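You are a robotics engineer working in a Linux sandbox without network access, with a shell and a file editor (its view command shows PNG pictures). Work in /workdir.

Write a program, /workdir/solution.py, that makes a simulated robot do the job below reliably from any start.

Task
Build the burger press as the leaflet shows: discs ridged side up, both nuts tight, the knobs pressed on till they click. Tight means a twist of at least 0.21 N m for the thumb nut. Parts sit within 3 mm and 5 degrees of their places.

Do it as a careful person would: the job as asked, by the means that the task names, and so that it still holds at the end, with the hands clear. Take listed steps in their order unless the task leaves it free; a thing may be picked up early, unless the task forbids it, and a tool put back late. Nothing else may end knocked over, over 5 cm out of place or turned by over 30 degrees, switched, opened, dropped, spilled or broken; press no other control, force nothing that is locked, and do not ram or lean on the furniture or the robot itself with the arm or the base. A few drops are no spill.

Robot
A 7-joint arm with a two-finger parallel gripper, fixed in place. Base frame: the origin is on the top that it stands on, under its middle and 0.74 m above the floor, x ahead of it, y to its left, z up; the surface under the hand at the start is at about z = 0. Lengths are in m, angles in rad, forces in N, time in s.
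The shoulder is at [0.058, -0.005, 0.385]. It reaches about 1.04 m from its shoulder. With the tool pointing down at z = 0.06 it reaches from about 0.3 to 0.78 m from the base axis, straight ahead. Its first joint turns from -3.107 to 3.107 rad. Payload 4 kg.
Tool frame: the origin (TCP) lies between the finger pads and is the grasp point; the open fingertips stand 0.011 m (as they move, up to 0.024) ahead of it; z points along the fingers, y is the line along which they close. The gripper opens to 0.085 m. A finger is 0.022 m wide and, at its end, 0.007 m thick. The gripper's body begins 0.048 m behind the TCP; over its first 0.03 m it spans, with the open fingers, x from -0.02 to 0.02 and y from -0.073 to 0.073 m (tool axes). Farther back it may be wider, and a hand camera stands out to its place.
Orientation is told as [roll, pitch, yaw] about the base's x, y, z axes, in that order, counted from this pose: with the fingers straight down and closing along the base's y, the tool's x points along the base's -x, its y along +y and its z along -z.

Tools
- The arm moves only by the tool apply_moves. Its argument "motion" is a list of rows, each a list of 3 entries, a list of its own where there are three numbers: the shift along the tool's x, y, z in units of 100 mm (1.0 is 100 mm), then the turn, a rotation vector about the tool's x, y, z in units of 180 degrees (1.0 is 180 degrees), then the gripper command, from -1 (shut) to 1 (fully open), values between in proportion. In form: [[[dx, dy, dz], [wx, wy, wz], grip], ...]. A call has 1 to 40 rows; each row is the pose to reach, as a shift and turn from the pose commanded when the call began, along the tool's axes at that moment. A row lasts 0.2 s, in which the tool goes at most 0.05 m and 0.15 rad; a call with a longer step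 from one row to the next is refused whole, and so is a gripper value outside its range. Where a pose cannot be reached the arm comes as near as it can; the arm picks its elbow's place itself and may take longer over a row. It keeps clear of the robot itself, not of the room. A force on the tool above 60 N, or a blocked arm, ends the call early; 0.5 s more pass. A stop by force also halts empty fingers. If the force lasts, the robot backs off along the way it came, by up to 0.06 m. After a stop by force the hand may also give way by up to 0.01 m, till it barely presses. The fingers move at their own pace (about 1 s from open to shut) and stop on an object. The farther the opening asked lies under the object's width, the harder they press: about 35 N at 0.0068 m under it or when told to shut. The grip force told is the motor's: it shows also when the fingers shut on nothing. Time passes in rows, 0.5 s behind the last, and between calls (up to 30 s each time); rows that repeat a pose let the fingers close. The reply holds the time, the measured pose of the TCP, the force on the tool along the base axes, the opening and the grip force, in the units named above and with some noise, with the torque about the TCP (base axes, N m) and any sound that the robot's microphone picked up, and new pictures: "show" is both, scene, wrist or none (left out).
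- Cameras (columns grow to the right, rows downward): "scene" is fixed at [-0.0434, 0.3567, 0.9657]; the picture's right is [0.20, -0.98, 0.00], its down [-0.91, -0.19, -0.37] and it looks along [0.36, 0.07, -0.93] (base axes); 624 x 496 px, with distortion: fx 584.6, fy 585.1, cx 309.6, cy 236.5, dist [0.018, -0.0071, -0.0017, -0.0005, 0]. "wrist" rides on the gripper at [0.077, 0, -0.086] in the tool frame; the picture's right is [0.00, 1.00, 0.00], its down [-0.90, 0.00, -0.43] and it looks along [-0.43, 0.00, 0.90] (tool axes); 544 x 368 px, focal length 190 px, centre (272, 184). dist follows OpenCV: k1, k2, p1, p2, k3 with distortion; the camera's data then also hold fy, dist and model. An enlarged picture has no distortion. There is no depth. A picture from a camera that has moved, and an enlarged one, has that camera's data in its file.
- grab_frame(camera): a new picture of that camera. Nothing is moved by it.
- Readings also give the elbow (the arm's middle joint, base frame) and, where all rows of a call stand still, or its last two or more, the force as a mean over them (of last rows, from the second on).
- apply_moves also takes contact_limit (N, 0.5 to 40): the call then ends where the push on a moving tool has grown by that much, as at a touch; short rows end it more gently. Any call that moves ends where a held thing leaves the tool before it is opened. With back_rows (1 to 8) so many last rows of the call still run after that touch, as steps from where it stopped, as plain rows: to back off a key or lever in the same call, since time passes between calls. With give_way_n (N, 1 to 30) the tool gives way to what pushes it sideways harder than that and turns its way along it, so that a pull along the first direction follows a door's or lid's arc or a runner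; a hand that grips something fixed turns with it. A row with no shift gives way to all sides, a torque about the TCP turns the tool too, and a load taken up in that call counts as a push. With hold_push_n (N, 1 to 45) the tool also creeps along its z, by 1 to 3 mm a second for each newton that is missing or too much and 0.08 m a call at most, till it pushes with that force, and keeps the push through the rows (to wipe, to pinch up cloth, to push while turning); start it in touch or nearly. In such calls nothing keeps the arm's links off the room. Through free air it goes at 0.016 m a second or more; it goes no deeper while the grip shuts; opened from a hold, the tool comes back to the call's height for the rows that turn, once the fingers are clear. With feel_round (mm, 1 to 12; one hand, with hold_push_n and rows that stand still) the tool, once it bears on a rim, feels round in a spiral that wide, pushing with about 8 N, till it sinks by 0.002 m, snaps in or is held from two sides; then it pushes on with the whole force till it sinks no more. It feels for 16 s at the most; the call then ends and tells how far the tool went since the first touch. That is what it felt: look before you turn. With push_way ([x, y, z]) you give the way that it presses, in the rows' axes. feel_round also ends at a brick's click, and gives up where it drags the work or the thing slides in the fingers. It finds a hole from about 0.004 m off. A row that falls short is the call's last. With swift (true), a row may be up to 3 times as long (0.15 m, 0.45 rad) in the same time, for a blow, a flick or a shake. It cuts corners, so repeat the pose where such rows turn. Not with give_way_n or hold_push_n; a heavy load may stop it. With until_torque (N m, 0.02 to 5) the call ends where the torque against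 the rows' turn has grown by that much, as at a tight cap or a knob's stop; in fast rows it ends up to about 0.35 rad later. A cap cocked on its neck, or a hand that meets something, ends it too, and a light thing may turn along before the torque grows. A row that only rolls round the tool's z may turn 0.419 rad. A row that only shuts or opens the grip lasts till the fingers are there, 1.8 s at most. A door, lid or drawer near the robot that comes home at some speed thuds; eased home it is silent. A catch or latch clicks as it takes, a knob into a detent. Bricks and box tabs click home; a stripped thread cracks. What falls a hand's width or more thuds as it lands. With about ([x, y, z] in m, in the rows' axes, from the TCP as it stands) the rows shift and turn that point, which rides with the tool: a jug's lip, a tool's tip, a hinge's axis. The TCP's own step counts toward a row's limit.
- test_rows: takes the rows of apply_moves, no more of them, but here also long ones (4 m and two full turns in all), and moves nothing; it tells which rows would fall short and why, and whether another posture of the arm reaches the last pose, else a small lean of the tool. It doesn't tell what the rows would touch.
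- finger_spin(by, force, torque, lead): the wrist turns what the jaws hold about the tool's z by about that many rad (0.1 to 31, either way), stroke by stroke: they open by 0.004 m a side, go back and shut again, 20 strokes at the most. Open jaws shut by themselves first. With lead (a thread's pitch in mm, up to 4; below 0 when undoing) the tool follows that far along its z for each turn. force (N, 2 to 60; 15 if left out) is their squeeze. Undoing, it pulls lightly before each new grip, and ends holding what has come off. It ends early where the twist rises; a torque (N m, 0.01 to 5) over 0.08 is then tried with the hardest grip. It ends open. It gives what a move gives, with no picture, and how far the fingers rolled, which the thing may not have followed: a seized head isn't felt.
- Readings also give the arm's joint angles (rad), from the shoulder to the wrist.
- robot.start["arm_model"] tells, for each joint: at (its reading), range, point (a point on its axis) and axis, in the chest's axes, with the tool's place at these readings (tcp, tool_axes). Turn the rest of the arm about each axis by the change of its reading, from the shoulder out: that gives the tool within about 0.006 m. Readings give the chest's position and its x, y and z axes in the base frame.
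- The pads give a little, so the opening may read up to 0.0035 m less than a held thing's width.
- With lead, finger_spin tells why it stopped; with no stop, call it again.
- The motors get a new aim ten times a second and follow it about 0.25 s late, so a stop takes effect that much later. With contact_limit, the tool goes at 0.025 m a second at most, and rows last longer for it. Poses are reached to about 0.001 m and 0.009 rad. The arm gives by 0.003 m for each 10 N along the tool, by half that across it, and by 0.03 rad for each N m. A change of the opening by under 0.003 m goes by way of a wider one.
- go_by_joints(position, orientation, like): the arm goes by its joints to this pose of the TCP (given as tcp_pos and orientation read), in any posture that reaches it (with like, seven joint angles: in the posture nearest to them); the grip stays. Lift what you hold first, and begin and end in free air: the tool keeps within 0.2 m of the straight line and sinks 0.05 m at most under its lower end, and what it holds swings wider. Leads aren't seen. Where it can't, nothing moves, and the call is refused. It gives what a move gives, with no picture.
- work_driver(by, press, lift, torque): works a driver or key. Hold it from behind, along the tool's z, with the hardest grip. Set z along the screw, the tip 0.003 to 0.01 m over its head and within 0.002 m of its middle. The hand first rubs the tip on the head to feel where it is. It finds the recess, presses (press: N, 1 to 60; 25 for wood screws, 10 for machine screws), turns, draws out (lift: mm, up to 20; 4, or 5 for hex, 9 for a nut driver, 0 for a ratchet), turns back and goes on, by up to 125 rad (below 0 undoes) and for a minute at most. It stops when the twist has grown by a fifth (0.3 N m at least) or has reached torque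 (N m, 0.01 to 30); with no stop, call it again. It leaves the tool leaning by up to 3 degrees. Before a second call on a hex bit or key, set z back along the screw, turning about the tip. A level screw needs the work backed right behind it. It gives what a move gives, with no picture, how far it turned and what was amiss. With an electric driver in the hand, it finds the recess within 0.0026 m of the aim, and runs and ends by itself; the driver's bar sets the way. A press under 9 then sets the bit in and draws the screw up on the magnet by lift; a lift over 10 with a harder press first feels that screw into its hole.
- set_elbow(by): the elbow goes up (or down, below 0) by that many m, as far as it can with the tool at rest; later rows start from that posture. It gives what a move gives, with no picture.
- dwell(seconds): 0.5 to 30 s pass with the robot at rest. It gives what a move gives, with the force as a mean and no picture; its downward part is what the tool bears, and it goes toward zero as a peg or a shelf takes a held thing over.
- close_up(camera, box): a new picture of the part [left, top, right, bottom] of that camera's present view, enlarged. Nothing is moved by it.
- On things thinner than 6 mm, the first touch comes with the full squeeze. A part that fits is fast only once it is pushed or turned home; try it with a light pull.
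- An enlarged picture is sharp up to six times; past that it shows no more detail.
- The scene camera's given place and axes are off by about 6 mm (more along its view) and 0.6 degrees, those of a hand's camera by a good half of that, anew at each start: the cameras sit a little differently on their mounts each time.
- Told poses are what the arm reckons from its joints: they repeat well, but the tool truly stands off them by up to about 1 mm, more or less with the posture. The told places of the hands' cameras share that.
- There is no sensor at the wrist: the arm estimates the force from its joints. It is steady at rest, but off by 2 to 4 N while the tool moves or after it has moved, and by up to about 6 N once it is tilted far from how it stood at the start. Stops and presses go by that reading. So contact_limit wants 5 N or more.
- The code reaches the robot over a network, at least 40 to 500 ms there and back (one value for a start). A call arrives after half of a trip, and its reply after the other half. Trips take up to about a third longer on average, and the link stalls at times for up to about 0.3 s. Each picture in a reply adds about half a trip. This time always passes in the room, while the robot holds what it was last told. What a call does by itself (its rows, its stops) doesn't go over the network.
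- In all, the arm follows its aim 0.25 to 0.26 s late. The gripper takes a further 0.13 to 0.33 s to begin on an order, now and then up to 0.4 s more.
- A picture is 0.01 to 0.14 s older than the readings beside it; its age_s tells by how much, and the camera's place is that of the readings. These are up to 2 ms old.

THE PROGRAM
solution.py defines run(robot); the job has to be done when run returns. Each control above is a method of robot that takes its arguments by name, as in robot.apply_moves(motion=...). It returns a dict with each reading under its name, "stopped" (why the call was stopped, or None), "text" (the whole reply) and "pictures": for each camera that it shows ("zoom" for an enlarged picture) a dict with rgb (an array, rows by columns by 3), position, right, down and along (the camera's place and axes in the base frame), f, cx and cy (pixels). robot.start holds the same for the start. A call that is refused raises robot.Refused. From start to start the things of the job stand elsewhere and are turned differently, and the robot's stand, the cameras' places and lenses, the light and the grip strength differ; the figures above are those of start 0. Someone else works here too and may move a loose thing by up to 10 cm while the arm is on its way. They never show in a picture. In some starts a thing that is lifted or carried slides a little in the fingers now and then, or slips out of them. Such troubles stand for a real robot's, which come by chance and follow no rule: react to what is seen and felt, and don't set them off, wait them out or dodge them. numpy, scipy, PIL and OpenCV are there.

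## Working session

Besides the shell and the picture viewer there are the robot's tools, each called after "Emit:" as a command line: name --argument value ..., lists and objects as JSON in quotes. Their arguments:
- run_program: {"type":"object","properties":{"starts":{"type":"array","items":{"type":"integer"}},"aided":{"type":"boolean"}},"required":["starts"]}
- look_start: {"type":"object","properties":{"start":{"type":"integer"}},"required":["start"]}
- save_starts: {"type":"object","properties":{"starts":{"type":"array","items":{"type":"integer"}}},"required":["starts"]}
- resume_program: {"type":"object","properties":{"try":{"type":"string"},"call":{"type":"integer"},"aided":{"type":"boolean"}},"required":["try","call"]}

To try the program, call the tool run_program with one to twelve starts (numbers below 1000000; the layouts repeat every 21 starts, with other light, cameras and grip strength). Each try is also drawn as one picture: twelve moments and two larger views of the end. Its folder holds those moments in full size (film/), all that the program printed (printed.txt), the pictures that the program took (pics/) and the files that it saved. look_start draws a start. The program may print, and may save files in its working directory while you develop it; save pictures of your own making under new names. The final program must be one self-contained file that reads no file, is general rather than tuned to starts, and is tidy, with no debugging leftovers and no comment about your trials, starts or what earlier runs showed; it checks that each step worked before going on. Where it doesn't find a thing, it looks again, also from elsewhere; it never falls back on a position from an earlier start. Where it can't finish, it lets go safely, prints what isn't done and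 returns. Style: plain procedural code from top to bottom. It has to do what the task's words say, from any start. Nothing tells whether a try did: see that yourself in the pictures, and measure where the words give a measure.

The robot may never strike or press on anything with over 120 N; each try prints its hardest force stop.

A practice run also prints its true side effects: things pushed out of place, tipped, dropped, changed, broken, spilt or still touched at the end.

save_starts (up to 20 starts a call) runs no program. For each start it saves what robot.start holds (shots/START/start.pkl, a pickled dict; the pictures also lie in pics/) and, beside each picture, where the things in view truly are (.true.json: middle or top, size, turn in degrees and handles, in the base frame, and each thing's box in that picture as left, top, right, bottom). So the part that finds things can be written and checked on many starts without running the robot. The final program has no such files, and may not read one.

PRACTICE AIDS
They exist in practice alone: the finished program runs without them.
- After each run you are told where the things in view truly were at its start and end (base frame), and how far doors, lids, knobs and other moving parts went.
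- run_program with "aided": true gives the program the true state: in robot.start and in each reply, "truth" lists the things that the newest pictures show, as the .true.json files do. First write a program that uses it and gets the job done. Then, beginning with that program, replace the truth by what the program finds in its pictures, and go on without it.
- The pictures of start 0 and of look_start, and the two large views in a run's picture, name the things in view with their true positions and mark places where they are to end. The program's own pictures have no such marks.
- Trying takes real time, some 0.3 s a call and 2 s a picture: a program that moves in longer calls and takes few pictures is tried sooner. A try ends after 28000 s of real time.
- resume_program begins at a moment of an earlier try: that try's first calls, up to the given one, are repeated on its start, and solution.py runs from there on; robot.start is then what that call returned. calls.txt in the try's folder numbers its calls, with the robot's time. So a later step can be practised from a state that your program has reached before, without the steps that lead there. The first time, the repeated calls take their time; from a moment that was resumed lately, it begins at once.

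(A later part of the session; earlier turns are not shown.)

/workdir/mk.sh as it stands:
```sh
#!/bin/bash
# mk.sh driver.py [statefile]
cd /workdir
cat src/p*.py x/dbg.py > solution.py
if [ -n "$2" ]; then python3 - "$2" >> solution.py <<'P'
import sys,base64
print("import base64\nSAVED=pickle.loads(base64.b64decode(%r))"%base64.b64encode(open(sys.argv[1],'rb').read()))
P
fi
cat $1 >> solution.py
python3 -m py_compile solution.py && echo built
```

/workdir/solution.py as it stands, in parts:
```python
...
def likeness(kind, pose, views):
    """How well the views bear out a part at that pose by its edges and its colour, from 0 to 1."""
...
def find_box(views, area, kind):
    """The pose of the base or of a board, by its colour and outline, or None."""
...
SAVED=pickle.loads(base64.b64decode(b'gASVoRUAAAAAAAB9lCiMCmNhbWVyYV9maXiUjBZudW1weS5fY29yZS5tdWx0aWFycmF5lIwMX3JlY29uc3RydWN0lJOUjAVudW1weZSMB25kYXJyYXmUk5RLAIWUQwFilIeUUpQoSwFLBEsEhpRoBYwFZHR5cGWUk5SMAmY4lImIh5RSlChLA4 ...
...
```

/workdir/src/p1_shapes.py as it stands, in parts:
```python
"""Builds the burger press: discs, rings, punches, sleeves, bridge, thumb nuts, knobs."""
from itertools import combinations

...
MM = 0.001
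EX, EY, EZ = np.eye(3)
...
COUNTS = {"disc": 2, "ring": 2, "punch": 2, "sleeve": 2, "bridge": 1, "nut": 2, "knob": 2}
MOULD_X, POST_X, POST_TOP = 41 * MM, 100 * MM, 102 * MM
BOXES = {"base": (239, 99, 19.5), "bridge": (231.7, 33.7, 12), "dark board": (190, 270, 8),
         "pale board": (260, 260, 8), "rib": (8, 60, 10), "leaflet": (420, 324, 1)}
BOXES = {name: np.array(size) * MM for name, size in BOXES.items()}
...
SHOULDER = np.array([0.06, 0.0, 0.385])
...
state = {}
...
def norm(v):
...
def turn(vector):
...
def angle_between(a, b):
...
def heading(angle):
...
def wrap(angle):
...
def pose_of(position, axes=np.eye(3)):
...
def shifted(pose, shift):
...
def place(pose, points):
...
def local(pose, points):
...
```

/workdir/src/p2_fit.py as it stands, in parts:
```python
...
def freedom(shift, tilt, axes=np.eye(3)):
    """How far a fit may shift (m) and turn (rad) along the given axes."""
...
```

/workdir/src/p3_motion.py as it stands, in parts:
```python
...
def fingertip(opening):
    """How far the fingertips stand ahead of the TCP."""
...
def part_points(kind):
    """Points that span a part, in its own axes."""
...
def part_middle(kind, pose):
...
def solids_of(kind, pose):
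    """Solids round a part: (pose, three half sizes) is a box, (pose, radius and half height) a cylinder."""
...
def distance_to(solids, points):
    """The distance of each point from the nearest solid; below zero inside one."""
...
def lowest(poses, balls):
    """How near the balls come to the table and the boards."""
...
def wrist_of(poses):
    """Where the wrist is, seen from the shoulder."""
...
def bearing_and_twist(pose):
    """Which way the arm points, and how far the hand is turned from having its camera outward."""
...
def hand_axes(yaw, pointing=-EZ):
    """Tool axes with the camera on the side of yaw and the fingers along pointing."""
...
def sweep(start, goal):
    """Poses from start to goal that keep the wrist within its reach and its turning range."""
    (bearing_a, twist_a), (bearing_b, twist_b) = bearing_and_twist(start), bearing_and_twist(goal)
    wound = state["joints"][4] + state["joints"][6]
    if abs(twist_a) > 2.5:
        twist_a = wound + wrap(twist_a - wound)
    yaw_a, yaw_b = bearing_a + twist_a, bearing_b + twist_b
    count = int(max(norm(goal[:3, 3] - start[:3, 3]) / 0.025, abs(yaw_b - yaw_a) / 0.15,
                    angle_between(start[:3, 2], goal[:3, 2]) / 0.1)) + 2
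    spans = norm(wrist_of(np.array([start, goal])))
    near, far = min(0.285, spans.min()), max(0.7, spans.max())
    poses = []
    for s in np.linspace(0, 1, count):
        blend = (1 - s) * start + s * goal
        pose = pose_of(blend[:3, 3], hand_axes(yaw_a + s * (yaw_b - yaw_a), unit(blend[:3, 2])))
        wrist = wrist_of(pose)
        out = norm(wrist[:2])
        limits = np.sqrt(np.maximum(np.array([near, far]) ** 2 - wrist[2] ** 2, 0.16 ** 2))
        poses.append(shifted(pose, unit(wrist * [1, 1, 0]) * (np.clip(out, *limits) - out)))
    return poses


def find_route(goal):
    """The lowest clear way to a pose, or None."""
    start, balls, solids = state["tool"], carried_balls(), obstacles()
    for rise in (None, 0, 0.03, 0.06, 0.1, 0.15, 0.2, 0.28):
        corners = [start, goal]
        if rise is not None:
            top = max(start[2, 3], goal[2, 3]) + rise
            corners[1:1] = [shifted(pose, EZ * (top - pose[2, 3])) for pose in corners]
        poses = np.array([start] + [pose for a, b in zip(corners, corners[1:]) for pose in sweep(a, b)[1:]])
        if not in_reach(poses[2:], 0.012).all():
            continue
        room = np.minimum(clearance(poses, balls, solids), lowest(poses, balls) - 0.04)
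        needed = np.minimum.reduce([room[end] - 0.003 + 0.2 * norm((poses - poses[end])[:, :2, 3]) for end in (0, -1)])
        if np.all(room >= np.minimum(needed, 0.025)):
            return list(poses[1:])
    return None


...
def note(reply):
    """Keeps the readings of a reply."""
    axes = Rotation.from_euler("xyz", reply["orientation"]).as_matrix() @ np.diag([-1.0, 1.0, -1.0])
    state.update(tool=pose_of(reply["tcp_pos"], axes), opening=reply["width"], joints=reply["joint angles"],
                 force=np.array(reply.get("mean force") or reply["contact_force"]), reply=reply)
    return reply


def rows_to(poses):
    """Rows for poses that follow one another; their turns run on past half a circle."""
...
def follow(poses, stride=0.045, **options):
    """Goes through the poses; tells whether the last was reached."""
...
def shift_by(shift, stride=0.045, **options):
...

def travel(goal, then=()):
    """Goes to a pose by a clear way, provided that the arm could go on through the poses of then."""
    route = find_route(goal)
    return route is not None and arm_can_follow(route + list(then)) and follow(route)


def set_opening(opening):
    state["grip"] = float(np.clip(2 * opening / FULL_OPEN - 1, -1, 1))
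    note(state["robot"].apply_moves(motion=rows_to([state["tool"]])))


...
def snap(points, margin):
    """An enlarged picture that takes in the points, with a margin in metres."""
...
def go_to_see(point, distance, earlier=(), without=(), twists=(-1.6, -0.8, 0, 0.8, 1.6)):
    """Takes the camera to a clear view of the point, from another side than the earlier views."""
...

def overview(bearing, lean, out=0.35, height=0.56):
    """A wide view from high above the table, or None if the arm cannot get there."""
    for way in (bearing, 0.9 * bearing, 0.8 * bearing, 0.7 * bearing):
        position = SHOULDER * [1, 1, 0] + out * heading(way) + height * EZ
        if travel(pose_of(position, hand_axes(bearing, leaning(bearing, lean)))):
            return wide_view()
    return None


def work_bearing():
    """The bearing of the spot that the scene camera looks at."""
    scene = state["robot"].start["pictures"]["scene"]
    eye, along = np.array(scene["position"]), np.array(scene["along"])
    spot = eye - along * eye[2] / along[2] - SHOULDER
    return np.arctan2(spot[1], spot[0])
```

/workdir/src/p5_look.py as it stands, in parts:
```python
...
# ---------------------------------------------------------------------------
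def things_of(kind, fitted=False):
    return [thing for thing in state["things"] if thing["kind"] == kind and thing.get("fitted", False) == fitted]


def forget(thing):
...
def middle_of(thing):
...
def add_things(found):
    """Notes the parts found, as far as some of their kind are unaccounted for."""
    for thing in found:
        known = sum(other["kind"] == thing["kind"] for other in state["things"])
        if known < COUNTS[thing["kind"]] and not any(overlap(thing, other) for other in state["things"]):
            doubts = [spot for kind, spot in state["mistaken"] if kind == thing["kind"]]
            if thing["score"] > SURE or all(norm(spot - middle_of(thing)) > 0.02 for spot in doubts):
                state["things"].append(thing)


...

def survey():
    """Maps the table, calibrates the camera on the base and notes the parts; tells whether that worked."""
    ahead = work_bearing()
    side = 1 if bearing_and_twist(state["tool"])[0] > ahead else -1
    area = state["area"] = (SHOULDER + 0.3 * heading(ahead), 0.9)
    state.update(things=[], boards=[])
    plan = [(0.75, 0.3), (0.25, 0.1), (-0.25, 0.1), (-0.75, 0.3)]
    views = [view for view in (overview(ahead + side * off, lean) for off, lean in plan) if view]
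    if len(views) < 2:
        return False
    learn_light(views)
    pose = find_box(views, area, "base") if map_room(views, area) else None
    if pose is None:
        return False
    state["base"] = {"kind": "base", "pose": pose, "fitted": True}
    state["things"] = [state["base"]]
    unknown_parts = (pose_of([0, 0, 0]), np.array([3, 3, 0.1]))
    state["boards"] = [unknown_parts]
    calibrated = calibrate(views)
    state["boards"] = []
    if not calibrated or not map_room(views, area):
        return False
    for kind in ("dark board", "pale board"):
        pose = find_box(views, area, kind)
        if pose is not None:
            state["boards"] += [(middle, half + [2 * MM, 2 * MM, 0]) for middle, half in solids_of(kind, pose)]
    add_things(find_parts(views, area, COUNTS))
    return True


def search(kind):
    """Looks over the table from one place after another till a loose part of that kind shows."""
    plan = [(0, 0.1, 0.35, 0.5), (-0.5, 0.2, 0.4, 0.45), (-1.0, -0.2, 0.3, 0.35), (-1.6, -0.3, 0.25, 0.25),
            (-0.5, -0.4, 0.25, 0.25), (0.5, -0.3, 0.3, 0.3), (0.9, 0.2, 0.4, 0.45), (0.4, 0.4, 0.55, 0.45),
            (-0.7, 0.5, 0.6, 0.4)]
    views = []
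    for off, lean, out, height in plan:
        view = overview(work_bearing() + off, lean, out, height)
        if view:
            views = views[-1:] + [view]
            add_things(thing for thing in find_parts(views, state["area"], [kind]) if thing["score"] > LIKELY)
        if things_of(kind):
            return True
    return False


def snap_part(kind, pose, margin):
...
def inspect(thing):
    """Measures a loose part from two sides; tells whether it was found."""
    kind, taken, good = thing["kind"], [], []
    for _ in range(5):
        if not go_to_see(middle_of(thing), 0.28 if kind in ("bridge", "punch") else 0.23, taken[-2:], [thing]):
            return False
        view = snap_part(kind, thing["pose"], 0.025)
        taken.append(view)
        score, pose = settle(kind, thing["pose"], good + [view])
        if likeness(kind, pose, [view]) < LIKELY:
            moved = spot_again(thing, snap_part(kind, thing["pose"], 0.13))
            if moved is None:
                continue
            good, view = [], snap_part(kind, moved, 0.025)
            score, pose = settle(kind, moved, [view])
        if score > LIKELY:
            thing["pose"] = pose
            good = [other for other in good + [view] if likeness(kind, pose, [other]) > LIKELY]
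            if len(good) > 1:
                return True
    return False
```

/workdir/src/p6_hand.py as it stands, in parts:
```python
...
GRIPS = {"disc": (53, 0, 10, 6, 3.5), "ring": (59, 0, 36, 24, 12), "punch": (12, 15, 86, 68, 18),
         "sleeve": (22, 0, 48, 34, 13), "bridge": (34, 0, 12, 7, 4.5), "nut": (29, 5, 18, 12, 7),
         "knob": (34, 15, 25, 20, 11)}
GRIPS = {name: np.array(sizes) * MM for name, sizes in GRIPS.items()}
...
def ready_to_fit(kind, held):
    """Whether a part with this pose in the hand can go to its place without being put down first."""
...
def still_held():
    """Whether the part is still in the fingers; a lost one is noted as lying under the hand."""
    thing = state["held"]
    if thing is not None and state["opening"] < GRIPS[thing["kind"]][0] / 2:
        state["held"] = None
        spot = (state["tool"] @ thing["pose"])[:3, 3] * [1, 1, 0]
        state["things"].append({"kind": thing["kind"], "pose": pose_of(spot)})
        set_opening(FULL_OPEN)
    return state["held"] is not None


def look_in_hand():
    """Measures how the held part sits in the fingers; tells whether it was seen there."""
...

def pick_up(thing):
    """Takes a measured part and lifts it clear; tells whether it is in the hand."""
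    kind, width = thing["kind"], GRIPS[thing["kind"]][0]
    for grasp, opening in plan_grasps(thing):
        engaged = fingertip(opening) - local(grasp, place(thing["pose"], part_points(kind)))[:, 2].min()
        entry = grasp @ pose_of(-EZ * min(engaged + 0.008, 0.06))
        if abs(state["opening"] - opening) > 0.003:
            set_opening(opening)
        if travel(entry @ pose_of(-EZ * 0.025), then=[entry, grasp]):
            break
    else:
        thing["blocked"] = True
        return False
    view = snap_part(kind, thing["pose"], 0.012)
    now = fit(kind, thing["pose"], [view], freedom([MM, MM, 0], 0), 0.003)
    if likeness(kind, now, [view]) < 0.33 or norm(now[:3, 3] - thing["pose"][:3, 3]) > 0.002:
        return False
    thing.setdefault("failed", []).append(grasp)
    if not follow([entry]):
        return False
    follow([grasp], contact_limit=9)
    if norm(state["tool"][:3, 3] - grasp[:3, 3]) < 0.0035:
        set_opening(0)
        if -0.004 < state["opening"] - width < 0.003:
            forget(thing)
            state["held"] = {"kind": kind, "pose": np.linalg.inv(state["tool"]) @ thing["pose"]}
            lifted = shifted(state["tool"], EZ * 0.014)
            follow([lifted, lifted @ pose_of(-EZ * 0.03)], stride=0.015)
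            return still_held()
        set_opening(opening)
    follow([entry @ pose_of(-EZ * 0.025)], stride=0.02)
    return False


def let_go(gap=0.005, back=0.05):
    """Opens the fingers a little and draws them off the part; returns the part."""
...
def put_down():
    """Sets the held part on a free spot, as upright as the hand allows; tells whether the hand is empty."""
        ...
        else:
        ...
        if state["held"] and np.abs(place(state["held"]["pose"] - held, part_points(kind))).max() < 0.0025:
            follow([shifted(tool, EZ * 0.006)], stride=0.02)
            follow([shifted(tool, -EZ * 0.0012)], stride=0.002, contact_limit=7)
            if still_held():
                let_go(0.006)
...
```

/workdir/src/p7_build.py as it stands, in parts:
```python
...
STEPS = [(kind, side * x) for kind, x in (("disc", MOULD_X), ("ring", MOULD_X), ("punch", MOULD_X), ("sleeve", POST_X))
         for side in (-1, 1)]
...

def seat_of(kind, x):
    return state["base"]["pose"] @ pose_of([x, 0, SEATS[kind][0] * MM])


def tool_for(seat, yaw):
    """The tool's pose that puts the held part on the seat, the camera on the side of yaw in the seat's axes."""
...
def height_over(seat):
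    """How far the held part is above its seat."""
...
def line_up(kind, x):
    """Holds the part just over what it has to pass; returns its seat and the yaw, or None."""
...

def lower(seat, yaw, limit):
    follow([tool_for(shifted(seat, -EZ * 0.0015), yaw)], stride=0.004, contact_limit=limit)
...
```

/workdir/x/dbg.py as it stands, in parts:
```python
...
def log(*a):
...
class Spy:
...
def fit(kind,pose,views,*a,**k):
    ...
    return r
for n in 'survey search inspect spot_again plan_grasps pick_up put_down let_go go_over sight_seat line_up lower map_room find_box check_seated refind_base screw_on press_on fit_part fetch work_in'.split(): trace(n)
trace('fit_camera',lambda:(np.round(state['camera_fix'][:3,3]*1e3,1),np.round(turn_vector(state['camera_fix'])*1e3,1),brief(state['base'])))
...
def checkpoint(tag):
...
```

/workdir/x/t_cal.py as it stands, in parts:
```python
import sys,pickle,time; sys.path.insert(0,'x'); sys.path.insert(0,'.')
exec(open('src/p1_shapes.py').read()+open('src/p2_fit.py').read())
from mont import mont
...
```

```bash
cd /workdir && python3 - <<'EOF'
import re
p='src/p3_motion.py'; s=open(p).read()
s=s.replace('''    if abs(twist_a) > 2.5:
        twist_a = wound + wrap(twist_a - wound)
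    yaw_a, yaw_b = bearing_a + twist_a, bearing_b + twist_b
''','''    yaw_a, yaw_b = bearing_a + wound + wrap(twist_a - wound), bearing_b + twist_b
''')
s=s.replace('''                 force=np.array(reply.get("mean force") or reply["contact_force"]), reply=reply)''','''                 elbow=np.array(reply["elbow"]), reply=reply)''')
s=s.replace('''def travel(goal, then=()):
    """Goes to a pose by a clear way, provided that the arm could go on through the poses of then."""
''','''def raise_elbow():
    """Brings the elbow back up if it has wandered to one side."""
    way = wrist_of(state["tool"])
    if angle_between(np.cross(way, state["elbow"] - SHOULDER), np.cross(way, EZ)) > 0.7:
        note(state["robot"].set_elbow(by=0.3))


def travel(goal, then=()):
    """Goes to a pose by a clear way, provided that the arm could go on through the poses of then."""
    raise_elbow()
''')
open(p,'w').write(s)
EOF
grep -n '"force"' src/*.py
cat > x/e8.py <<'EOF'
def tr(r,k):
    for t in r.get('truth',[]):
        if k in t['name'] and t['centre'][2]>.05: log('   truth',t)
def run(robot):
    robot=Spy(robot)
    state.update(SAVED,robot=robot)
    note(robot.start)
    seat=seat_of('nut',-POST_X)
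    shift_by(-EZ*0.028,stride=0.004,contact_limit=8)
    h=height_over(seat); log('h',h)
    set_opening(.038)
    x=state['tool'][:3,0]
    tool=pose_of(seat[:3,3]+EZ*(h+.005+fingertip(.029)),hand_axes(np.arctan2(x[1],x[0])))
    state['held']['pose']=np.linalg.inv(tool)@shifted(seat,EZ*h)
    follow([tool])
    tr(robot.grab_frame(camera='wrist'),'nut')
    for i in range(5):
        r=note(robot.finger_spin(by=25,force=15,torque=0.32,lead=1.25))
        log('h',height_over(seat)); log({k:v for k,v in r.items() if k not in('truth','pictures','text') and not k.startswith('chest')})
        tr(robot.grab_frame(camera='wrist'),'nut')
        snap(seat[:3,3]+EZ*.01,.03)
        if r['fingers rolled']<2: break
    let_go()['fitted']=True
    note(robot.set_elbow(by=0.3))
    kind='knob'
    for x in (-MOULD_X,MOULD_X):
        for attempt in range(6):
            th=things_of(kind)[0]
            if not inspect(th): forget(th); continue
            if not pick_up(th): continue
            look_in_hand()
            if not state['held']: continue
            r=line_up(kind,x) if ready_to_fit(kind,state['held']['pose']) else None
            if r is None: put_down(); continue
            checkpoint('knob')
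            for lim in (7,10,15,20,30) if x<0 else (40,):
                lower(*r,lim); log('h',height_over(r[0])); log({k:v for k,v in state['reply'].items() if k not in('truth','pictures','text') and not k.startswith('chest')})
                tr(robot.grab_frame(camera='wrist'),'knob')
                look_in_hand(); log('h',height_over(r[0]))
                if height_over(r[0])<.0005: break
            shift_by(EZ*.006,stride=.002,contact_limit=10); tr(robot.grab_frame(camera='wrist'),'punch'); look_in_hand()
            lower(*r,10)
            let_go()['fitted']=True
            break
EOF
./mk.sh x/e8.py runs/014_start11/state_339.pkl
```

```text
built
```

Emit:
resume_program --try "runs/014_start11" --call 339 --aided true

```text
start 11: the program crashed; ended at 637 s after 78 calls; force stops 0; side effects: press knob is still touched; picture: runs/017_start11/film.png
truly, at the start (base frame, m): press base middle [0.381, 0.035, 0.051], turned -136.0 degrees; ridged disc middle [0.586, 0.286, 0.014], turned -135.0 degrees; mould ring middle [0.649, 0.222, 0.026], turned -135.0 degrees; press punch middle [0.751, 0.188, 0.058], turned 138.0 degrees; spacer sleeve middle [0.159, -0.314, 0.032], turned 43.0 degrees; ridged disc middle [0.416, 0.236, 0.006], turned -120.0 degrees; mould ring middle [0.527, 0.169, 0.026], turned -154.0 degrees; press punch middle [0.594, 0.1, 0.058], turned -169.0 degrees; spacer sleeve middle [0.299, -0.1, 0.032], turned 70.0 degrees; press bridge middle [0.474, -0.03, 0.006], turned -124.0 degrees; thumb nut middle [0.129, -0.279, 0.017], turned 151.0 degrees; punch knob middle [0.156, -0.1, 0.023], turned -84.0 degrees; thumb nut middle [0.236, -0.258, 0.017], turned 169.0 degrees; punch knob middle [0.377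, -0.307, 0.015], turned -70.0 degrees; press leaflet middle [0.627, -0.173, 0.133], turned -134.0 degrees; press parts board middle [0.223, -0.195, 0.009], turned -135.0 degrees
truly, at the end (base frame, m): press base middle [0.381, 0.035, 0.051], turned -136.0 degrees; mould ring middle [0.352, 0.007, 0.038], turned -116.0 degrees; press punch middle [0.352, 0.007, 0.082], turned 173.0 degrees; spacer sleeve middle [0.31, -0.035, 0.044], turned 174.0 degrees; mould ring middle [0.411, 0.063, 0.038], turned -128.0 degrees; press punch middle [0.411, 0.063, 0.082], turned -134.0 degrees; spacer sleeve middle [0.453, 0.106, 0.044], turned 66.0 degrees; press bridge middle [0.381, 0.035, 0.074], turned -136.0 degrees; thumb nut middle [0.129, -0.279, 0.017], turned 151.0 degrees; punch knob middle [0.121, -0.174, 0.065], turned -77.0 degrees; thumb nut middle [0.31, -0.035, 0.089], turned 70.0 degrees; punch knob middle [0.352, 0.007, 0.135], turned 5.0 degrees; press parts board middle [0.223, -0.195, 0.009], turned -135.0 degrees
Traceback (most recent call last):
  File "solution.py", line 1504, in run
    if r is None: put_down(); continue
                  ~~~~~~~~^^
  File "solution.py", line 1452, in g
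    t0=time.process_time(); r=f(*a,**k)
                              ~^^^^^^^^
  File "solution.py", line 1302, in put_down
    for tool in free_spots(kind, held, tilt)[:60:4]:
                ~~~~~~~~~~^^^^^^^^^^^^^^^^^^
  File "solution.py", line 1277, in free_spots
    spots = np.array([SHOULDER * [1, 1, 0] + out * heading(work_bearing() + off)
                                                           ~~~~~~~~~~~~^^
  File "solution.py", line 646, in work_bearing
    scene = state["robot"].start["pictures"]["scene"]
            ~~~~~~~~~~~~~~~~~~~~~~~~~~~~~~~~^^^^^^^^^
KeyError: 'scene'
```

```bash
cd /workdir && cut -c1-520 runs/017_start11/log.txt | grep -v "^{'\|plan_gr\|look_in\|^\[.*apply_ [0-9]*  t=" | sed 's/; the commanded pose.*got//'; grep "^{'" runs/017_start11/log.txt | sed -n '3,4p;$p'
```

```text
[1] apply_ 9 {'contact_limit': 8} t=368.7 p=[0.3104,-0.0342,0.1161] o=[-0.003,0.002,0.776] F=[-1.0,-0.4,3.5] T=[0.27,0.05,0.27] w=0.0281 g=20.8 q=[-0.1,0.6,0.1,2.5,-0.5,0.1,-1.7] stopped in row 8: the force on the tool changed by as much as was asked
h 0.007835691326808697
   truth {'name': 'thumb nut', 'centre': [0.31, -0.035, 0.096], 'size': [0.029, 0.029, 0.018], 'yaw': 91.0, 'tilt': 0, 'foot_top_z': [0.087, 0.105]}
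[5] finger 0 {'by': 25, 'force': 15, 'torque': 0.32, 'lead': 1.25} t=434.7 p=[0.3105,-0.036,0.1127] o=[0.004,0.005,-1.147] F=[-1.0,1.4,1.1] T=[0.03,0.07,-0.05] w=0.0422 g=0.0 q=[0.3,0.7,0.7,2.5,-1.4,0.4,-2.7] fingers rolled: 14.486 strokes: 6
h 0.004308118006088352
   truth {'name': 'thumb nut', 'centre': [0.31, -0.035, 0.094], 'size': [0.029, 0.029, 0.018], 'yaw': -21.0, 'tilt': 0, 'foot_top_z': [0.085, 0.103]}
[8] finger 0 {'by': 25, 'force': 15, 'torque': 0.32, 'lead': 1.25} t=495.6 p=[0.31,-0.0348,0.1093] o=[0.0,-0.002,-1.154] F=[-0.6,-1.9,0.0] T=[0.21,0.2,0.14] w=0.0422 g=0.1 q=[0.3,0.7,0.6,2.5,-1.4,0.3,-2.7] fingers rolled: 12.566 strokes: 5
h 0.0009075927493662483
   truth {'name': 'thumb nut', 'centre': [0.31, -0.035, 0.091], 'size': [0.029, 0.029, 0.018], 'yaw': -21.0, 'tilt': 0, 'foot_top_z': [0.082, 0.1]}
[11] finger 0 {'by': 25, 'force': 15, 'torque': 0.32, 'lead': 1.25} t=562.9 p=[0.3102,-0.0345,0.1055] o=[0.003,0.005,1.478] F=[-0.8,-0.5,0.3] T=[0.19,0.04,-0.16] w=0.0436 g=0.1 q=[-0.0,0.6,0.1,2.5,-1.0,0.1,-0.5] fingers rolled: 10.542 strokes: 6 stopped: the twist at the wrist rose to the torque asked for
h -0.0028919813660865795
   truth {'name': 'thumb nut', 'centre': [0.31, -0.035, 0.089], 'size': [0.029, 0.029, 0.018], 'yaw': 70.0, 'tilt': 0, 'foot_top_z': [0.08, 0.098]}
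[14] finger 0 {'by': 25, 'force': 15, 'torque': 0.32, 'lead': 1.25} t=574.7 p=[0.3102,-0.0348,0.1053] o=[0.002,0.005,1.454] F=[0.4,-0.6,0.4] T=[0.18,0.09,-0.08] w=0.0422 g=0.1 q=[-0.0,0.6,0.1,2.5,-1.0,0.1,-0.5] fingers rolled: 0.017 strokes: 2 stopped: the twist at the wrist rose to the torque asked for
h -0.0030920523462825006
   truth {'name': 'thumb nut', 'centre': [0.31, -0.035, 0.089], 'size': [0.029, 0.029, 0.018], 'yaw': 70.0, 'tilt': 0, 'foot_top_z': [0.08, 0.098]}
# let_go -> nut<[310.1,-35.0,76.9] z[0.002,0.006,1.0]>  cpu 0.0 v3
[19] set_el 0 {'by': 0.3} t=579.0 p=[0.31,-0.035,0.1549] o=[0.002,0.005,1.459] F=[-1.4,1.4,-0.5] T=[-0.14,0.02,-0.01] w=0.0525 g=0.0 q=[0.2,0.4,0.4,2.5,-0.6,0.3,-0.9] out of reach, approached as far as the arm can: row 1
# inspect knob<[377.8,-307.1,0.0] z[-0.003,-0.002,1.0]> s0.75 -> True  cpu 0.2 v5
   fit pick_up knob (v6) <[377.6,-307.6,0.0] z[-0.003,-0.002,1.0]> moved [-0.2 -0.5  0. ] [0.8629]
[31] apply_ 1 {'contact_limit': 9} t=591.2 p=[0.3775,-0.3077,0.032] o=[0.002,0.005,2.611] F=[-1.0,-1.3,3.0] T=[0.33,0.23,0.07] w=0.0485 g=0.1 q=[-0.7,0.9,0.0,1.9,-0.1,0.3,0.3]
# pick_up knob<[377.8,-307.1,0.0] z[-0.003,-0.002,1.0]> s0.75 -> True  cpu 1.6 v6
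# go_over knob <[352.5,6.5,120.0] z[0.0,0.0,1.0]> -> 0  cpu 0.0 v7
   fit sight_seat rod (v9) <[352.5,6.5,32.0] z[0.0,0.0,1.0]> moved [ 0. -0.  0.] [0.7494]
# sight_seat knob -0.041 -> <[352.5,6.5,120.0] z[0.0,0.0,1.0]>  cpu 0.0 v9
# line_up knob -0.041 -> (<[352.5,6.5,120.0] z[0.0,0.0,1.0]> 0)  cpu 0.3 v10
CHECKPOINT knob 40
[41] apply_ 6 {'contact_limit': 7} t=601.8 p=[0.3531,0.0061,0.1615] o=[-0.002,0.004,-2.37] F=[-0.3,-2.6,1.8] T=[0.56,0.16,0.04] w=0.0337 g=20.3 q=[-0.2,0.5,-0.2,2.3,0.3,0.4,0.5] stopped in row 5: the force on the tool changed by as much as was asked
# lower <[352.5,6.5,120.0] z[0.0,0.0,1.0]> 0 7 -> True  cpu 0.0 v10
h 0.009638189603393355
   truth {'name': 'punch knob', 'centre': [0.353, 0.006, 0.145], 'size': [0.034, 0.034, 0.03], 'yaw': 5.0, 'tilt': 0, 'foot_top_z': [0.13, 0.16]}
h 0.00962367855706639
[44] apply_ 4 {'contact_limit': 10} t=603.6 p=[0.3523,0.0068,0.1519] o=[-0.002,0.004,-2.37] F=[-2.0,-1.7,8.7] T=[0.29,-0.11,0.1] w=0.0337 g=20.9 q=[-0.1,0.5,-0.2,2.3,0.3,0.3,0.5] heard: snap
# lower <[352.5,6.5,120.0] z[0.0,0.0,1.0]> 0 10 -> True  cpu 0.0 v11
h 2.3525725336925873e-05
   truth {'name': 'punch knob', 'centre': [0.352, 0.007, 0.135], 'size': [0.034, 0.034, 0.03], 'yaw': 5.0, 'tilt': 0, 'foot_top_z': [0.12, 0.15]}
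h 7.758976359667491e-05
[47] apply_ 5 {'contact_limit': 10} t=605.6 p=[0.3517,0.0072,0.1558] o=[-0.002,0.004,-2.368] F=[-1.0,-1.0,-1.1] T=[0.3,-0.07,0.02] w=0.0337 g=20.8 q=[-0.2,0.5,-0.2,2.3,0.3,0.4,0.5]
   truth {'name': 'press punch', 'centre': [0.351, 0.007, 0.086], 'size': [0.053, 0.053, 0.1], 'yaw': 173.0, 'tilt': 0, 'foot_top_z': [0.036, 0.136]}
   truth {'name': 'press punch', 'centre': [0.411, 0.063, 0.082], 'size': [0.053, 0.053, 0.1], 'yaw': -134.0, 'tilt': 0, 'foot_top_z': [0.032, 0.132]}
   truth {'name': 'punch knob', 'centre': [0.351, 0.007, 0.139], 'size': [0.034, 0.034, 0.03], 'yaw': 5.0, 'tilt': 0, 'foot_top_z': [0.124, 0.154]}
[50] apply_ 3 {'contact_limit': 10} t=607.3 p=[0.3523,0.0067,0.1518] o=[-0.003,0.005,-2.368] F=[-2.4,-0.6,5.1] T=[0.51,-0.09,0.09] w=0.0337 g=21.1 q=[-0.2,0.5,-0.2,2.3,0.3,0.3,0.5]
# lower <[352.5,6.5,120.0] z[0.0,0.0,1.0]> 0 10 -> True  cpu 0.0 v13
# let_go -> knob<[352.4,6.5,120.0] z[0.002,0.0,1.0]>  cpu 0.0 v13
# inspect knob<[156.3,-100.7,7.9] z[-0.001,0.001,1.0]> s0.67 -> True  cpu 0.2 v15
   fit pick_up knob (v16) <[156.6,-100.8,7.9] z[-0.001,0.001,1.0]> moved [ 0.4 -0.1  0. ] [0.0844]
# pick_up knob<[156.3,-100.7,7.9] z[-0.001,0.001,1.0]> s0.67 -> False  cpu 1.6 v16
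# spot_again knob<[156.3,-100.7,7.9] z[-0.001,0.001,1.0]> s0.67 v18 -> <[115.4,-164.2,6.8] z[0.009,-0.009,1.0]>  cpu 0.0 v18
# inspect knob<[116.5,-164.8,7.9] z[0.001,-0.001,1.0]> s0.67 -> True  cpu 0.5 v20
   fit pick_up knob (v21) <[116.8,-164.9,7.9] z[0.001,-0.001,1.0]> moved [ 0.3 -0.1  0. ] [0.8766]
[75] apply_ 1 {'contact_limit': 9} t=633.6 p=[0.1184,-0.1683,0.0399] o=[0.0,-0.351,2.002] F=[-0.5,-2.2,1.3] T=[0.14,-0.06,-0.08] w=0.0485 g=0.1 q=[-1.1,0.9,0.1,2.4,-0.3,0.2,0.4]
# pick_up knob<[116.5,-164.8,7.9] z[0.001,-0.001,1.0]> s0.67 -> True  cpu 1.6 v21
{'stopped': 'the twist at the wrist rose to the torque asked for', 'time_s': 562.9, 'tcp_pos': [0.3102, -0.0345, 0.1055], 'orientation': [0.003, 0.005, 1.478], 'contact_force': [-0.8, -0.5, 0.3], 'mean force': [-0.87, -0.56, 0.19], 'wrist_torque': [0.19, 0.04, -0.16], 'width': 0.0436, 'grasp_force': 0.1, 'joint angles': [-0.038, 0.613, 0.127, 2.496, -1.035, 0.079, -0.487], 'elbow': [0.302, -0.0151, 0.7291], 'fingers rolled': 10.542, 'strokes': 6}
{'stopped': 'the twist at the wrist rose to the torque asked for', 'time_s': 574.7, 'tcp_pos': [0.3102, -0.0348, 0.1053], 'orientation': [0.002, 0.005, 1.454], 'contact_force': [0.4, -0.6, 0.4], 'mean force': [0.47, -0.57, 0.5], 'wrist_torque': [0.18, 0.09, -0.08], 'width': 0.0422, 'grasp_force': 0.1, 'joint angles': [-0.044, 0.613, 0.122, 2.498, -1.045, 0.075, -0.499], 'elbow': [0.3019, -0.0161, 0.7288], 'fingers rolled': 0.017, 'strokes': 2}
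{'stopped': None, 'time_s': 603.6, 'tcp_pos': [0.3523, 0.0068, 0.1519], 'orientation': [-0.002, 0.004, -2.37], 'contact_force': [-2.0, -1.7, 8.7], 'wrist_torque': [0.29, -0.11, 0.1], 'width': 0.0337, 'grasp_force': 20.9, 'joint angles': [-0.143, 0.487, -0.206, 2.339, 0.283, 0.335, 0.464], 'elbow': [0.253, -0.033, 0.757], "joints allow a turn about the tool's z of": [5.061, -3.665], 'heard': 'snap'}
```

```bash
cd /workdir
python3 mont.py v/a.jpg 4 400 runs/014_start11/w01[4-9].png runs/014_start11/w020.png runs/014_start11/w03[89].png runs/014_start11/w05[5-7].png; grep -i disc survey.txt | head -3; grep -io "disc[^;|]*" survey.txt | grep -o "t[0-9]*$\|tilt.*" | sort | uniq -c
```

```text
  ridged disc        [0.129, 0.633, 0.006] r=0.65 sz=[0.053, 0.053, 0.012] yaw=-141.0 tilt=0 z=[0.0, 0.012] sw 
  ridged disc        [0.138, 0.538, 0.006] r=0.56 sz=[0.053, 0.053, 0.012] yaw=-7.0 tilt=0 z=[0.0, 0.012] sw 
  ridged disc        [0.222, -0.068, 0.006] r=0.23 sz=[0.053, 0.053, 0.012] yaw=3.0 tilt=0 z=[0.0, 0.012] sw 
     26 tilt=0 z=[0.0, 0.012] sw 
     13 tilt=0 z=[0.008, 0.02] sw 
      1 tilt=10 z=[0.0, 0.021] sw 
      1 tilt=15 z=[-0.003, 0.028] sw 
      1 tilt=9 z=[-0.001, 0.021] sw 
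```

View /workdir/v/a.jpg

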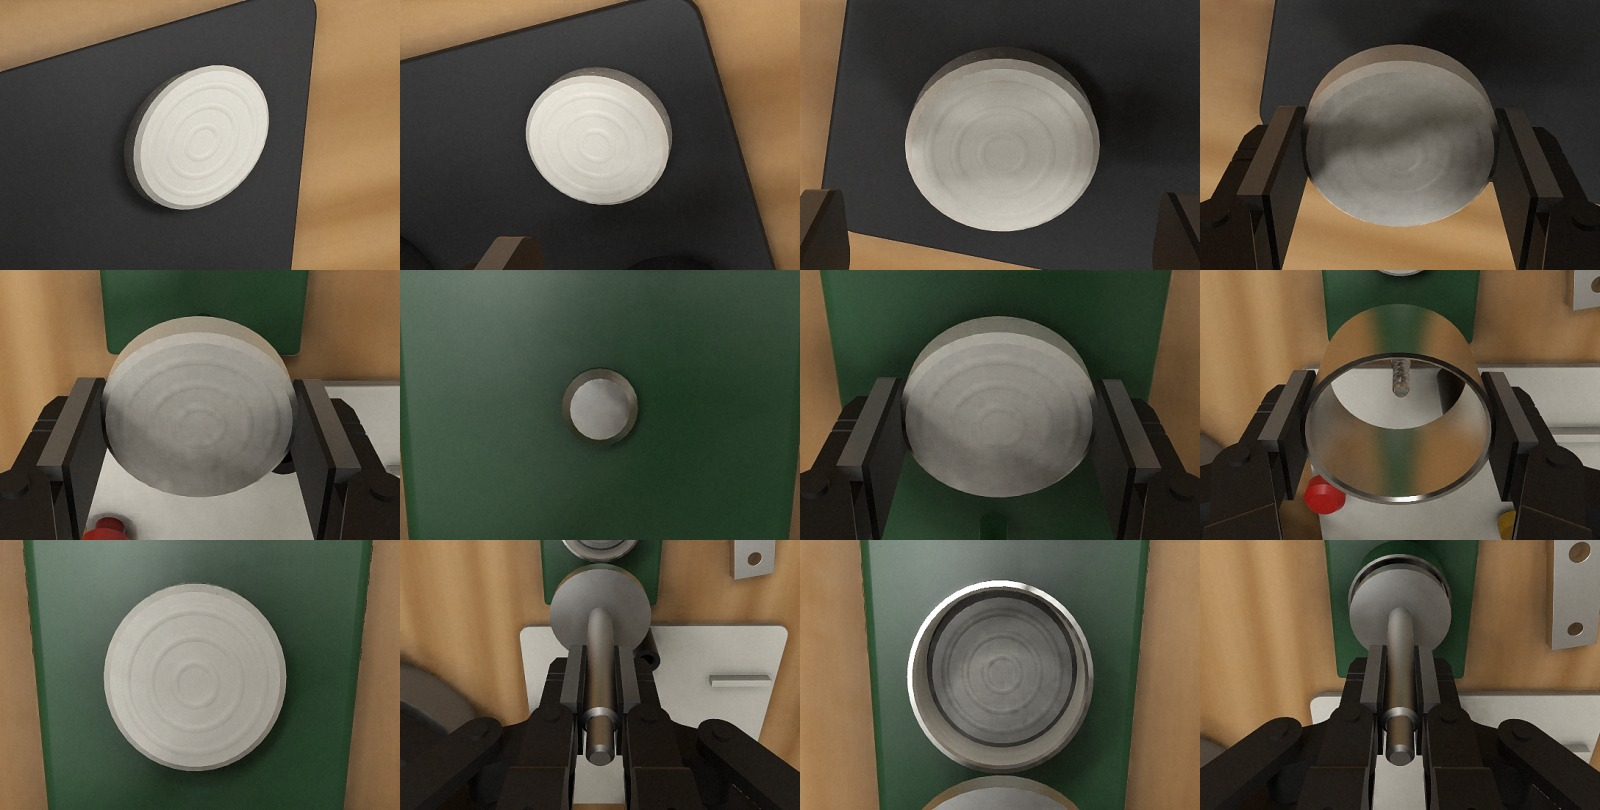

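```bash
cd /workdir && python3 - <<'EOF'
def sub(p,a,b):
    s=open(p).read(); assert s.count(a)==1,(p,a,s.count(a)); open(p,'w').write(s.replace(a,b))
p='src/p3_motion.py'
sub(p,'''    for rise in (None, 0, 0.03, 0.06, 0.1, 0.15, 0.2, 0.28):
        corners''','''    for headroom, rise in product((0.1, 0.04), (None, 0, 0.03, 0.06, 0.1, 0.15, 0.2, 0.28)):
        corners''')
sub(p,'''lowest(poses, balls) - 0.04)
''','''(lowest(poses, balls) - 0.015) * 0.025 / headroom)
''')
sub('src/p1_shapes.py','import combinations','import combinations, product')
sub(p,'''elbow=np.array(reply["elbow"]), reply=reply)''','''elbow=np.array(reply["elbow"]), heard=state["heard"] + str(reply.get("heard", "")))''')
s=open(p).read()
s=s[:s.index('def work_bearing')].rstrip()+'\n\n\n'
s=s.replace('''def set_opening(opening):''','''def unwind():
    """Lifts the hand high and takes the arm by its joints into a plain posture."""
    shift_by(EZ * max(0.38 - state["tool"][2, 3], 0))
    bearing = state["ahead"] + np.clip(bearing_and_twist(state["tool"])[0] - state["ahead"], -0.6, 0.3)
    position = SHOULDER + 0.42 * heading(bearing)
    try:
        note(state["robot"].go_by_joints(position=position.tolist(), orientation=[0, 0, float(wrap(bearing + np.pi))],
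                                         like=[float(bearing), 0.3, 0, 1.6, 0, 1.25, 0]))
    except state["robot"].Refused:
        travel(pose_of(position, hand_axes(bearing)))


def set_opening(opening):''')
open(p,'w').write(s)

p='src/p5_look.py'
sub(p,'''def things_of(kind, fitted=False):
    return [thing for thing in state["things"] if thing["kind"] == kind and thing.get("fitted", False) == fitted]
''','''def loose(kinds):
    """The known parts of those kinds that are not yet built in."""
    return [thing for thing in state["things"] if thing["kind"] in kinds and "step" not in thing]
''')
sub(p,'''def survey():
    """Maps the table, calibrates the camera on the base and notes the parts; tells whether that worked."""
    ahead = work_bearing()
''','''def work_bearing(scene):
    """The bearing of the spot that the scene camera looks at."""
    eye, along = np.array(scene["position"]), np.array(scene["along"])
    spot = eye - along * eye[2] / along[2] - SHOULDER
    return np.arctan2(spot[1], spot[0])


def survey(out, height):
    """Maps the table, calibrates the camera on the base and notes the parts; tells whether that worked."""
    ahead = state["ahead"]
''')
sub(p,'state.update(things=[], boards=[])','state.update(things=[], boards=[], room=[], camera_fix=np.eye(4))\n    shift_by(EZ * max(0.4 - state["tool"][2, 3], 0))')
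sub(p,'overview(ahead + side * off, lean)','overview(ahead + side * off, lean, out, height)')
sub(p,', "pose": pose, "fitted": True}',', "pose": pose}')
sub(p,'work_bearing() + off','state["ahead"] + off')
sub(p,'if things_of(kind):','if loose([kind]):')
sub(p,'''        if not go_to_see(middle_of(thing), 0.28 if kind in ("bridge", "punch") else 0.23, taken[-2:], [thing]):
            return False
''','''        if not go_to_see(middle_of(thing), 0.28 if kind in ("bridge", "punch") else 0.23, taken[-2:], [thing]):
            unwind()
            continue
''')
sub('src/p3_motion.py','def overview(bearing, lean, out=0.35, height=0.56)','def overview(bearing, lean, out, height)')

p='src/p6_hand.py'
sub(p,'work_bearing() + off','state["ahead"] + off')
sub(p,'''    if thing is not None and state["opening"] < GRIPS[thing["kind"]][0] / 2:
        state["held"] = None
        spot = (state["tool"] @ thing["pose"])[:3, 3] * [1, 1, 0]
        state["things"].append({"kind": thing["kind"], "pose": pose_of(spot)})
''','''    if thing is not None and state["opening"] < GRIPS[thing["kind"]][0] - 0.005:
        note(state["robot"].dwell(seconds=1))
    if thing is not None and state["opening"] < 0.004:
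        state["held"] = None
        spot = (state["tool"] @ thing["pose"])[:3, 3] * [1, 1, 0]
        state["things"].insert(0, {"kind": thing["kind"], "pose": pose_of(spot)})
''')
sub(p,'''    state["things"].append(thing)
    follow''','''    state["things"].insert(0, thing)
    follow''')
sub(p,'''            lifted = shifted(state["tool"], EZ * 0.014)
            follow([lifted, lifted @ pose_of(-EZ * 0.03)], stride=0.015)
            return still_held()
''','''            return lift_clear()
''')
sub(p,'''def pick_up(thing):''','''def lift_clear():
    """Lifts the held part off the table or off the press; lets go of one that sticks."""
    points = place(state["tool"] @ state["held"]["pose"], part_points(state["held"]["kind"]))
    if np.all(np.abs(local(state["base"]["pose"], points.mean(0)))[:2] < BOXES["base"][:2] / 2):
        if not shift_by(EZ * max(0.14 - points[:, 2].min(), 0.01), 0.005, contact_limit=12) and still_held():
            let_go()
    else:
        lifted = shifted(state["tool"], EZ * 0.014)
        follow([lifted, lifted @ pose_of(-EZ * 0.03)], stride=0.015)
    return still_held()


def pick_up(thing):''')
sub(p,'''            follow([shifted(tool, EZ * 0.006)], stride=0.02)
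            follow([shifted(tool, -EZ * 0.0012)], stride=0.002, contact_limit=7)
''','''            if follow([shifted(tool, EZ * 0.005)], stride=0.005, contact_limit=10):
                follow([shifted(tool, -EZ * 0.0012)], stride=0.002, contact_limit=7)
''')
s=open(p).read().rstrip()+'''


def take(thing):
    """Measures a part and picks it up; one that isn't where it was thought to be is forgotten."""
    if inspect(thing):
        return pick_up(thing)
    state["mistaken"].append((thing["kind"], middle_of(thing)))
    forget(thing)
    return False


def make_room(thing):
    """Moves away the nearest loose part that crowds this one."""
    points = place(thing["pose"], part_points(thing["kind"]))
    gaps = [(distance_to(solids_of(other["kind"], other["pose"]), points).min(), other)
            for other in loose(COUNTS) if other is not thing]
    for gap, other in sorted(gaps, key=lambda pair: pair[0])[:3]:
        if gap < 0.12 and take(other):
            look_in_hand()
            put_down()
            return


def fetch(kind):
    """Gets a part of that kind into the hand, held so that it can be fitted; tells whether that worked."""
    for _ in range(14):
        if not put_down() or not (loose([kind]) or search(kind)):
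            return False
        thing = min(loose([kind]), key=lambda part: 3 * part.get("blocked", 0) + len(part.get("failed", [])) // 2)
        if thing.get("blocked"):
            make_room(thing)
        if put_down() and take(thing) and look_in_hand() and ready_to_fit(kind, state["held"]["pose"]):
            return True
    return False


'''
s=s.replace('''thing["blocked"] = True''','''thing["blocked"] = thing.get("blocked", 0) + 1''')
open(p,'w').write(s)

p='src/p7_build.py'
sub(p,'''

def seat_of''','''# How far above its seat a part meets its thread or its catch
FIRST_TOUCH = {"nut": 7.5 * MM, "knob": 10 * MM}
THREAD_PITCH, NUT_TORQUE = 1.25 * MM, 0.35


def seat_of''')
s=open(p).read()
s=s[:s.index('def lower(')]+'''def work_in(seat, yaw):
    """Lowers the held part as far as it slides, and feels for the way in where it catches."""
    rest = FIRST_TOUCH.get(state["held"]["kind"], 0)
    for feel in (None, 2.5, 4):
        if feel:
            note(state["robot"].apply_moves(motion=rows_to([state["tool"]] * 3), hold_push_n=8, feel_round=feel))
            shift_by(EZ * (rest - 0.0015 - height_over(seat)), 0.004, contact_limit=12)
        else:
            follow([tool_for(shifted(seat, EZ * (rest - 0.0015)), yaw)], 0.004, contact_limit=12)
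        if not still_held():
            return False
        if height_over(seat) < rest + 0.002:
            return True
    return False


def screw_on(seat):
    """Centres the fingers on the nut and spins it down; tells whether it came tight."""
    width, knurl = GRIPS["nut"][:2]
    height = height_over(seat)
    set_opening(width + 0.01)
    for _ in range(8):
        yaw = np.arctan2(state["tool"][1, 0], state["tool"][0, 0])
        follow([pose_of(seat[:3, 3] + EZ * (height + knurl + fingertip(width)), hand_axes(yaw))])
        state["held"]["pose"] = np.linalg.inv(state["tool"]) @ shifted(seat, EZ * height)
        reply = note(state["robot"].finger_spin(by=15, force=15, torque=NUT_TORQUE, lead=THREAD_PITCH / MM))
        rolled = reply.get("fingers rolled", 0)
        expected = shifted(seat, EZ * max(height - rolled * THREAD_PITCH / (2 * np.pi), 0))
        seen = fit("nut", expected, [snap_part("nut", expected, 0.012)], freedom([0.0002, 0.0002, 0.002], 0), 0.004)
        height = max(seen[2, 3] - seat[2, 3], 0)
        if "rose to the torque" in str(reply["stopped"]) and rolled < 0.5:
            return height < 0.003
    return False


def press_on(seat, yaw):
    """Presses the knob down, harder each time, till it clicks; tells whether it did."""
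    for beyond in (0.002, 0.005, 0.008, 0.012):
        follow([tool_for(shifted(seat, -EZ * beyond), yaw)], 0.003, contact_limit=35)
        if "snap" in state["heard"] or "click" in state["heard"]:
            return follow([tool_for(seat, yaw)])
        if not look_in_hand():
            break
    return False


def sits_on(thing, seat):
    """Whether a picture, from here or from elsewhere, shows the part on that seat."""
    kind, views = thing["kind"], []
    for again in range(3):
        if again:
            go_to_see(part_middle(kind, seat), 0.25, views, [thing])
        views.append(snap_part(kind, seat, 0.012))
        pose = fit(kind, seat, views[-1:], freedom([MM, MM, 0], 0), 0.003)
        if likeness(kind, pose, views[-1:]) > 0.33 and norm(pose[:3, 3] - seat[:3, 3]) < 0.0025:
            return True
    return False


def fit_part(kind, x):
    """Takes the held part to its place, and notes the step as done if it sits there."""
    lined_up = line_up(kind, x)
    if lined_up is None:
        return
    seat, yaw = lined_up
    state["heard"] = ""
    home = work_in(seat, yaw)
    if home and kind == "knob":
        home = press_on(seat, yaw)
    if not home:
        if still_held():
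            lift_clear()
        return
    if kind == "nut":
        home = screw_on(seat)
    thing = let_go()
    if home and sits_on(thing, seat):
        thing.update(pose=seat, step=(kind, x))


def find_base_again():
    """Measures the base anew, and takes back the steps whose parts no longer sit on it."""
    base = state["base"]
    middle, views = base["pose"][:3, 3], []
    for _ in range(3):
        if go_to_see(middle, 0.36, views, state["things"]):
            views.append(snap_part("base", base["pose"], 0.11))
    pose = find_box(views, (middle, 0.3), "base") if views else None
    if pose is not None and likeness("base", pose, views) > likeness("base", base["pose"], views):
        if pose[:3, 0] @ base["pose"][:3, 0] < 0:
            pose = pose @ pose_of([0, 0, 0], turn(EZ * np.pi))
        base["pose"] = pose
    built = {thing["step"]: thing for thing in state["things"] if "step" in thing}
    for step, thing in built.items():
        thing["pose"] = seat_of(*step)
    for (kind, x), thing in built.items():
        covered = any(other in built and other[1] in (x, 0) for other in STEPS[STEPS.index((kind, x)) + 1:])
        if not covered and kind != "bridge" and not sits_on(thing, thing["pose"]):
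            del thing["step"]


def steps_left():
    done = [thing.get("step") for thing in state["things"]]
    return [step for step in STEPS if step not in done]


def build():
    """Does the leaflet's steps in their order, each with a few tries."""
    tries = dict.fromkeys(STEPS, 0)
    while steps_left():
        kind, x = steps_left()[0]
        tries[kind, x] += 1
        if tries[kind, x] > 8 or not fetch(kind):
            return
        fit_part(kind, x)
        if state["base"].pop("doubtful", False) and put_down():
            find_base_again()


def finish():
    """Empties the hand, lifts it clear and tells how things stand."""
    if state["held"] is not None and not put_down():
        shift_by(-EZ * state["tool"][2, 3], 0.005, contact_limit=8)
        let_go()
    shift_by(EZ * max(0.3 - state["tool"][2, 3], 0))
    left = [kind for kind, _ in steps_left()]
    print("Not done: " + ", ".join(left) if left else "The burger press is built.")


def run(robot):
    state.update(robot=robot, ahead=work_bearing(robot.start["pictures"]["scene"]), things=[], mistaken=[],
                 held=None, grip=1.0, heard="")
    note(robot.start)
    try:
        if any(survey(out, height) for out, height in ((0.35, 0.56), (0.3, 0.5), (0.42, 0.5))):
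            build()
        else:
            print("The press base or the leaflet was not found.")
    except robot.Refused as refusal:
        print("The robot refused a call:", refusal)
    finish()
'''
open(p,'w').write(s)
p='x/dbg.py'
sub(p,'lower map_room find_box check_seated refind_base screw_on press_on fit_part fetch work_in','map_room find_box sits_on find_base_again screw_on press_on fit_part fetch work_in unwind make_room lift_clear')
s=open(p).read()+'''
_fetch=fetch
def fetch(kind):
    checkpoint(kind); return _fetch(kind)
_run=run
def run(robot):
    robot=Spy(robot)
    if 'SAVED' in globals():
        state.update(SAVED,robot=robot,heard=''); note(robot.start); build(); finish()
    else: _run(robot)
'''
open(p,'w').write(s)
EOF
echo "" > x/none.py; ./mk.sh x/none.py
cat > x/e9.py <<'EOF'
def tr(r,k):
    for t in r.get('truth',[]):
        if (k in t['name'] or 'base' in t['name']) and t['centre'][2]>.05: log('   truth',t['name'],t['centre'],t['yaw'])
def run(robot):
    global NUT_TORQUE
    robot=Spy(robot)
    state.update(SAVED,robot=robot,heard='',ahead=0.1)
    note(robot.start)
    seat=seat_of('nut',-POST_X)
    NUT_TORQUE=.15
    work_in(seat,np.pi)
    screw_on(seat)
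    for T in (.21,.3,.4,.5,.6,.8,1.0,1.3,1.6,2):
        tr(robot.grab_frame(camera='wrist'),'nut')
        r=note(robot.finger_spin(by=.6,force=15,torque=T,lead=1.25))
        if 'heard' in r: break
    tr(robot.grab_frame(camera='wrist'),'nut')
    let_go(); unwind()
EOF
./mk.sh x/e9.py runs/014_start11/state_339.pkl; grep "go_over nut" runs/014_start11/log.txt
```

```text
built
built
# go_over nut <[310.3,-34.8,80.0] z[0.0,0.0,1.0]> -> 3.142  cpu 0.1 v99
```

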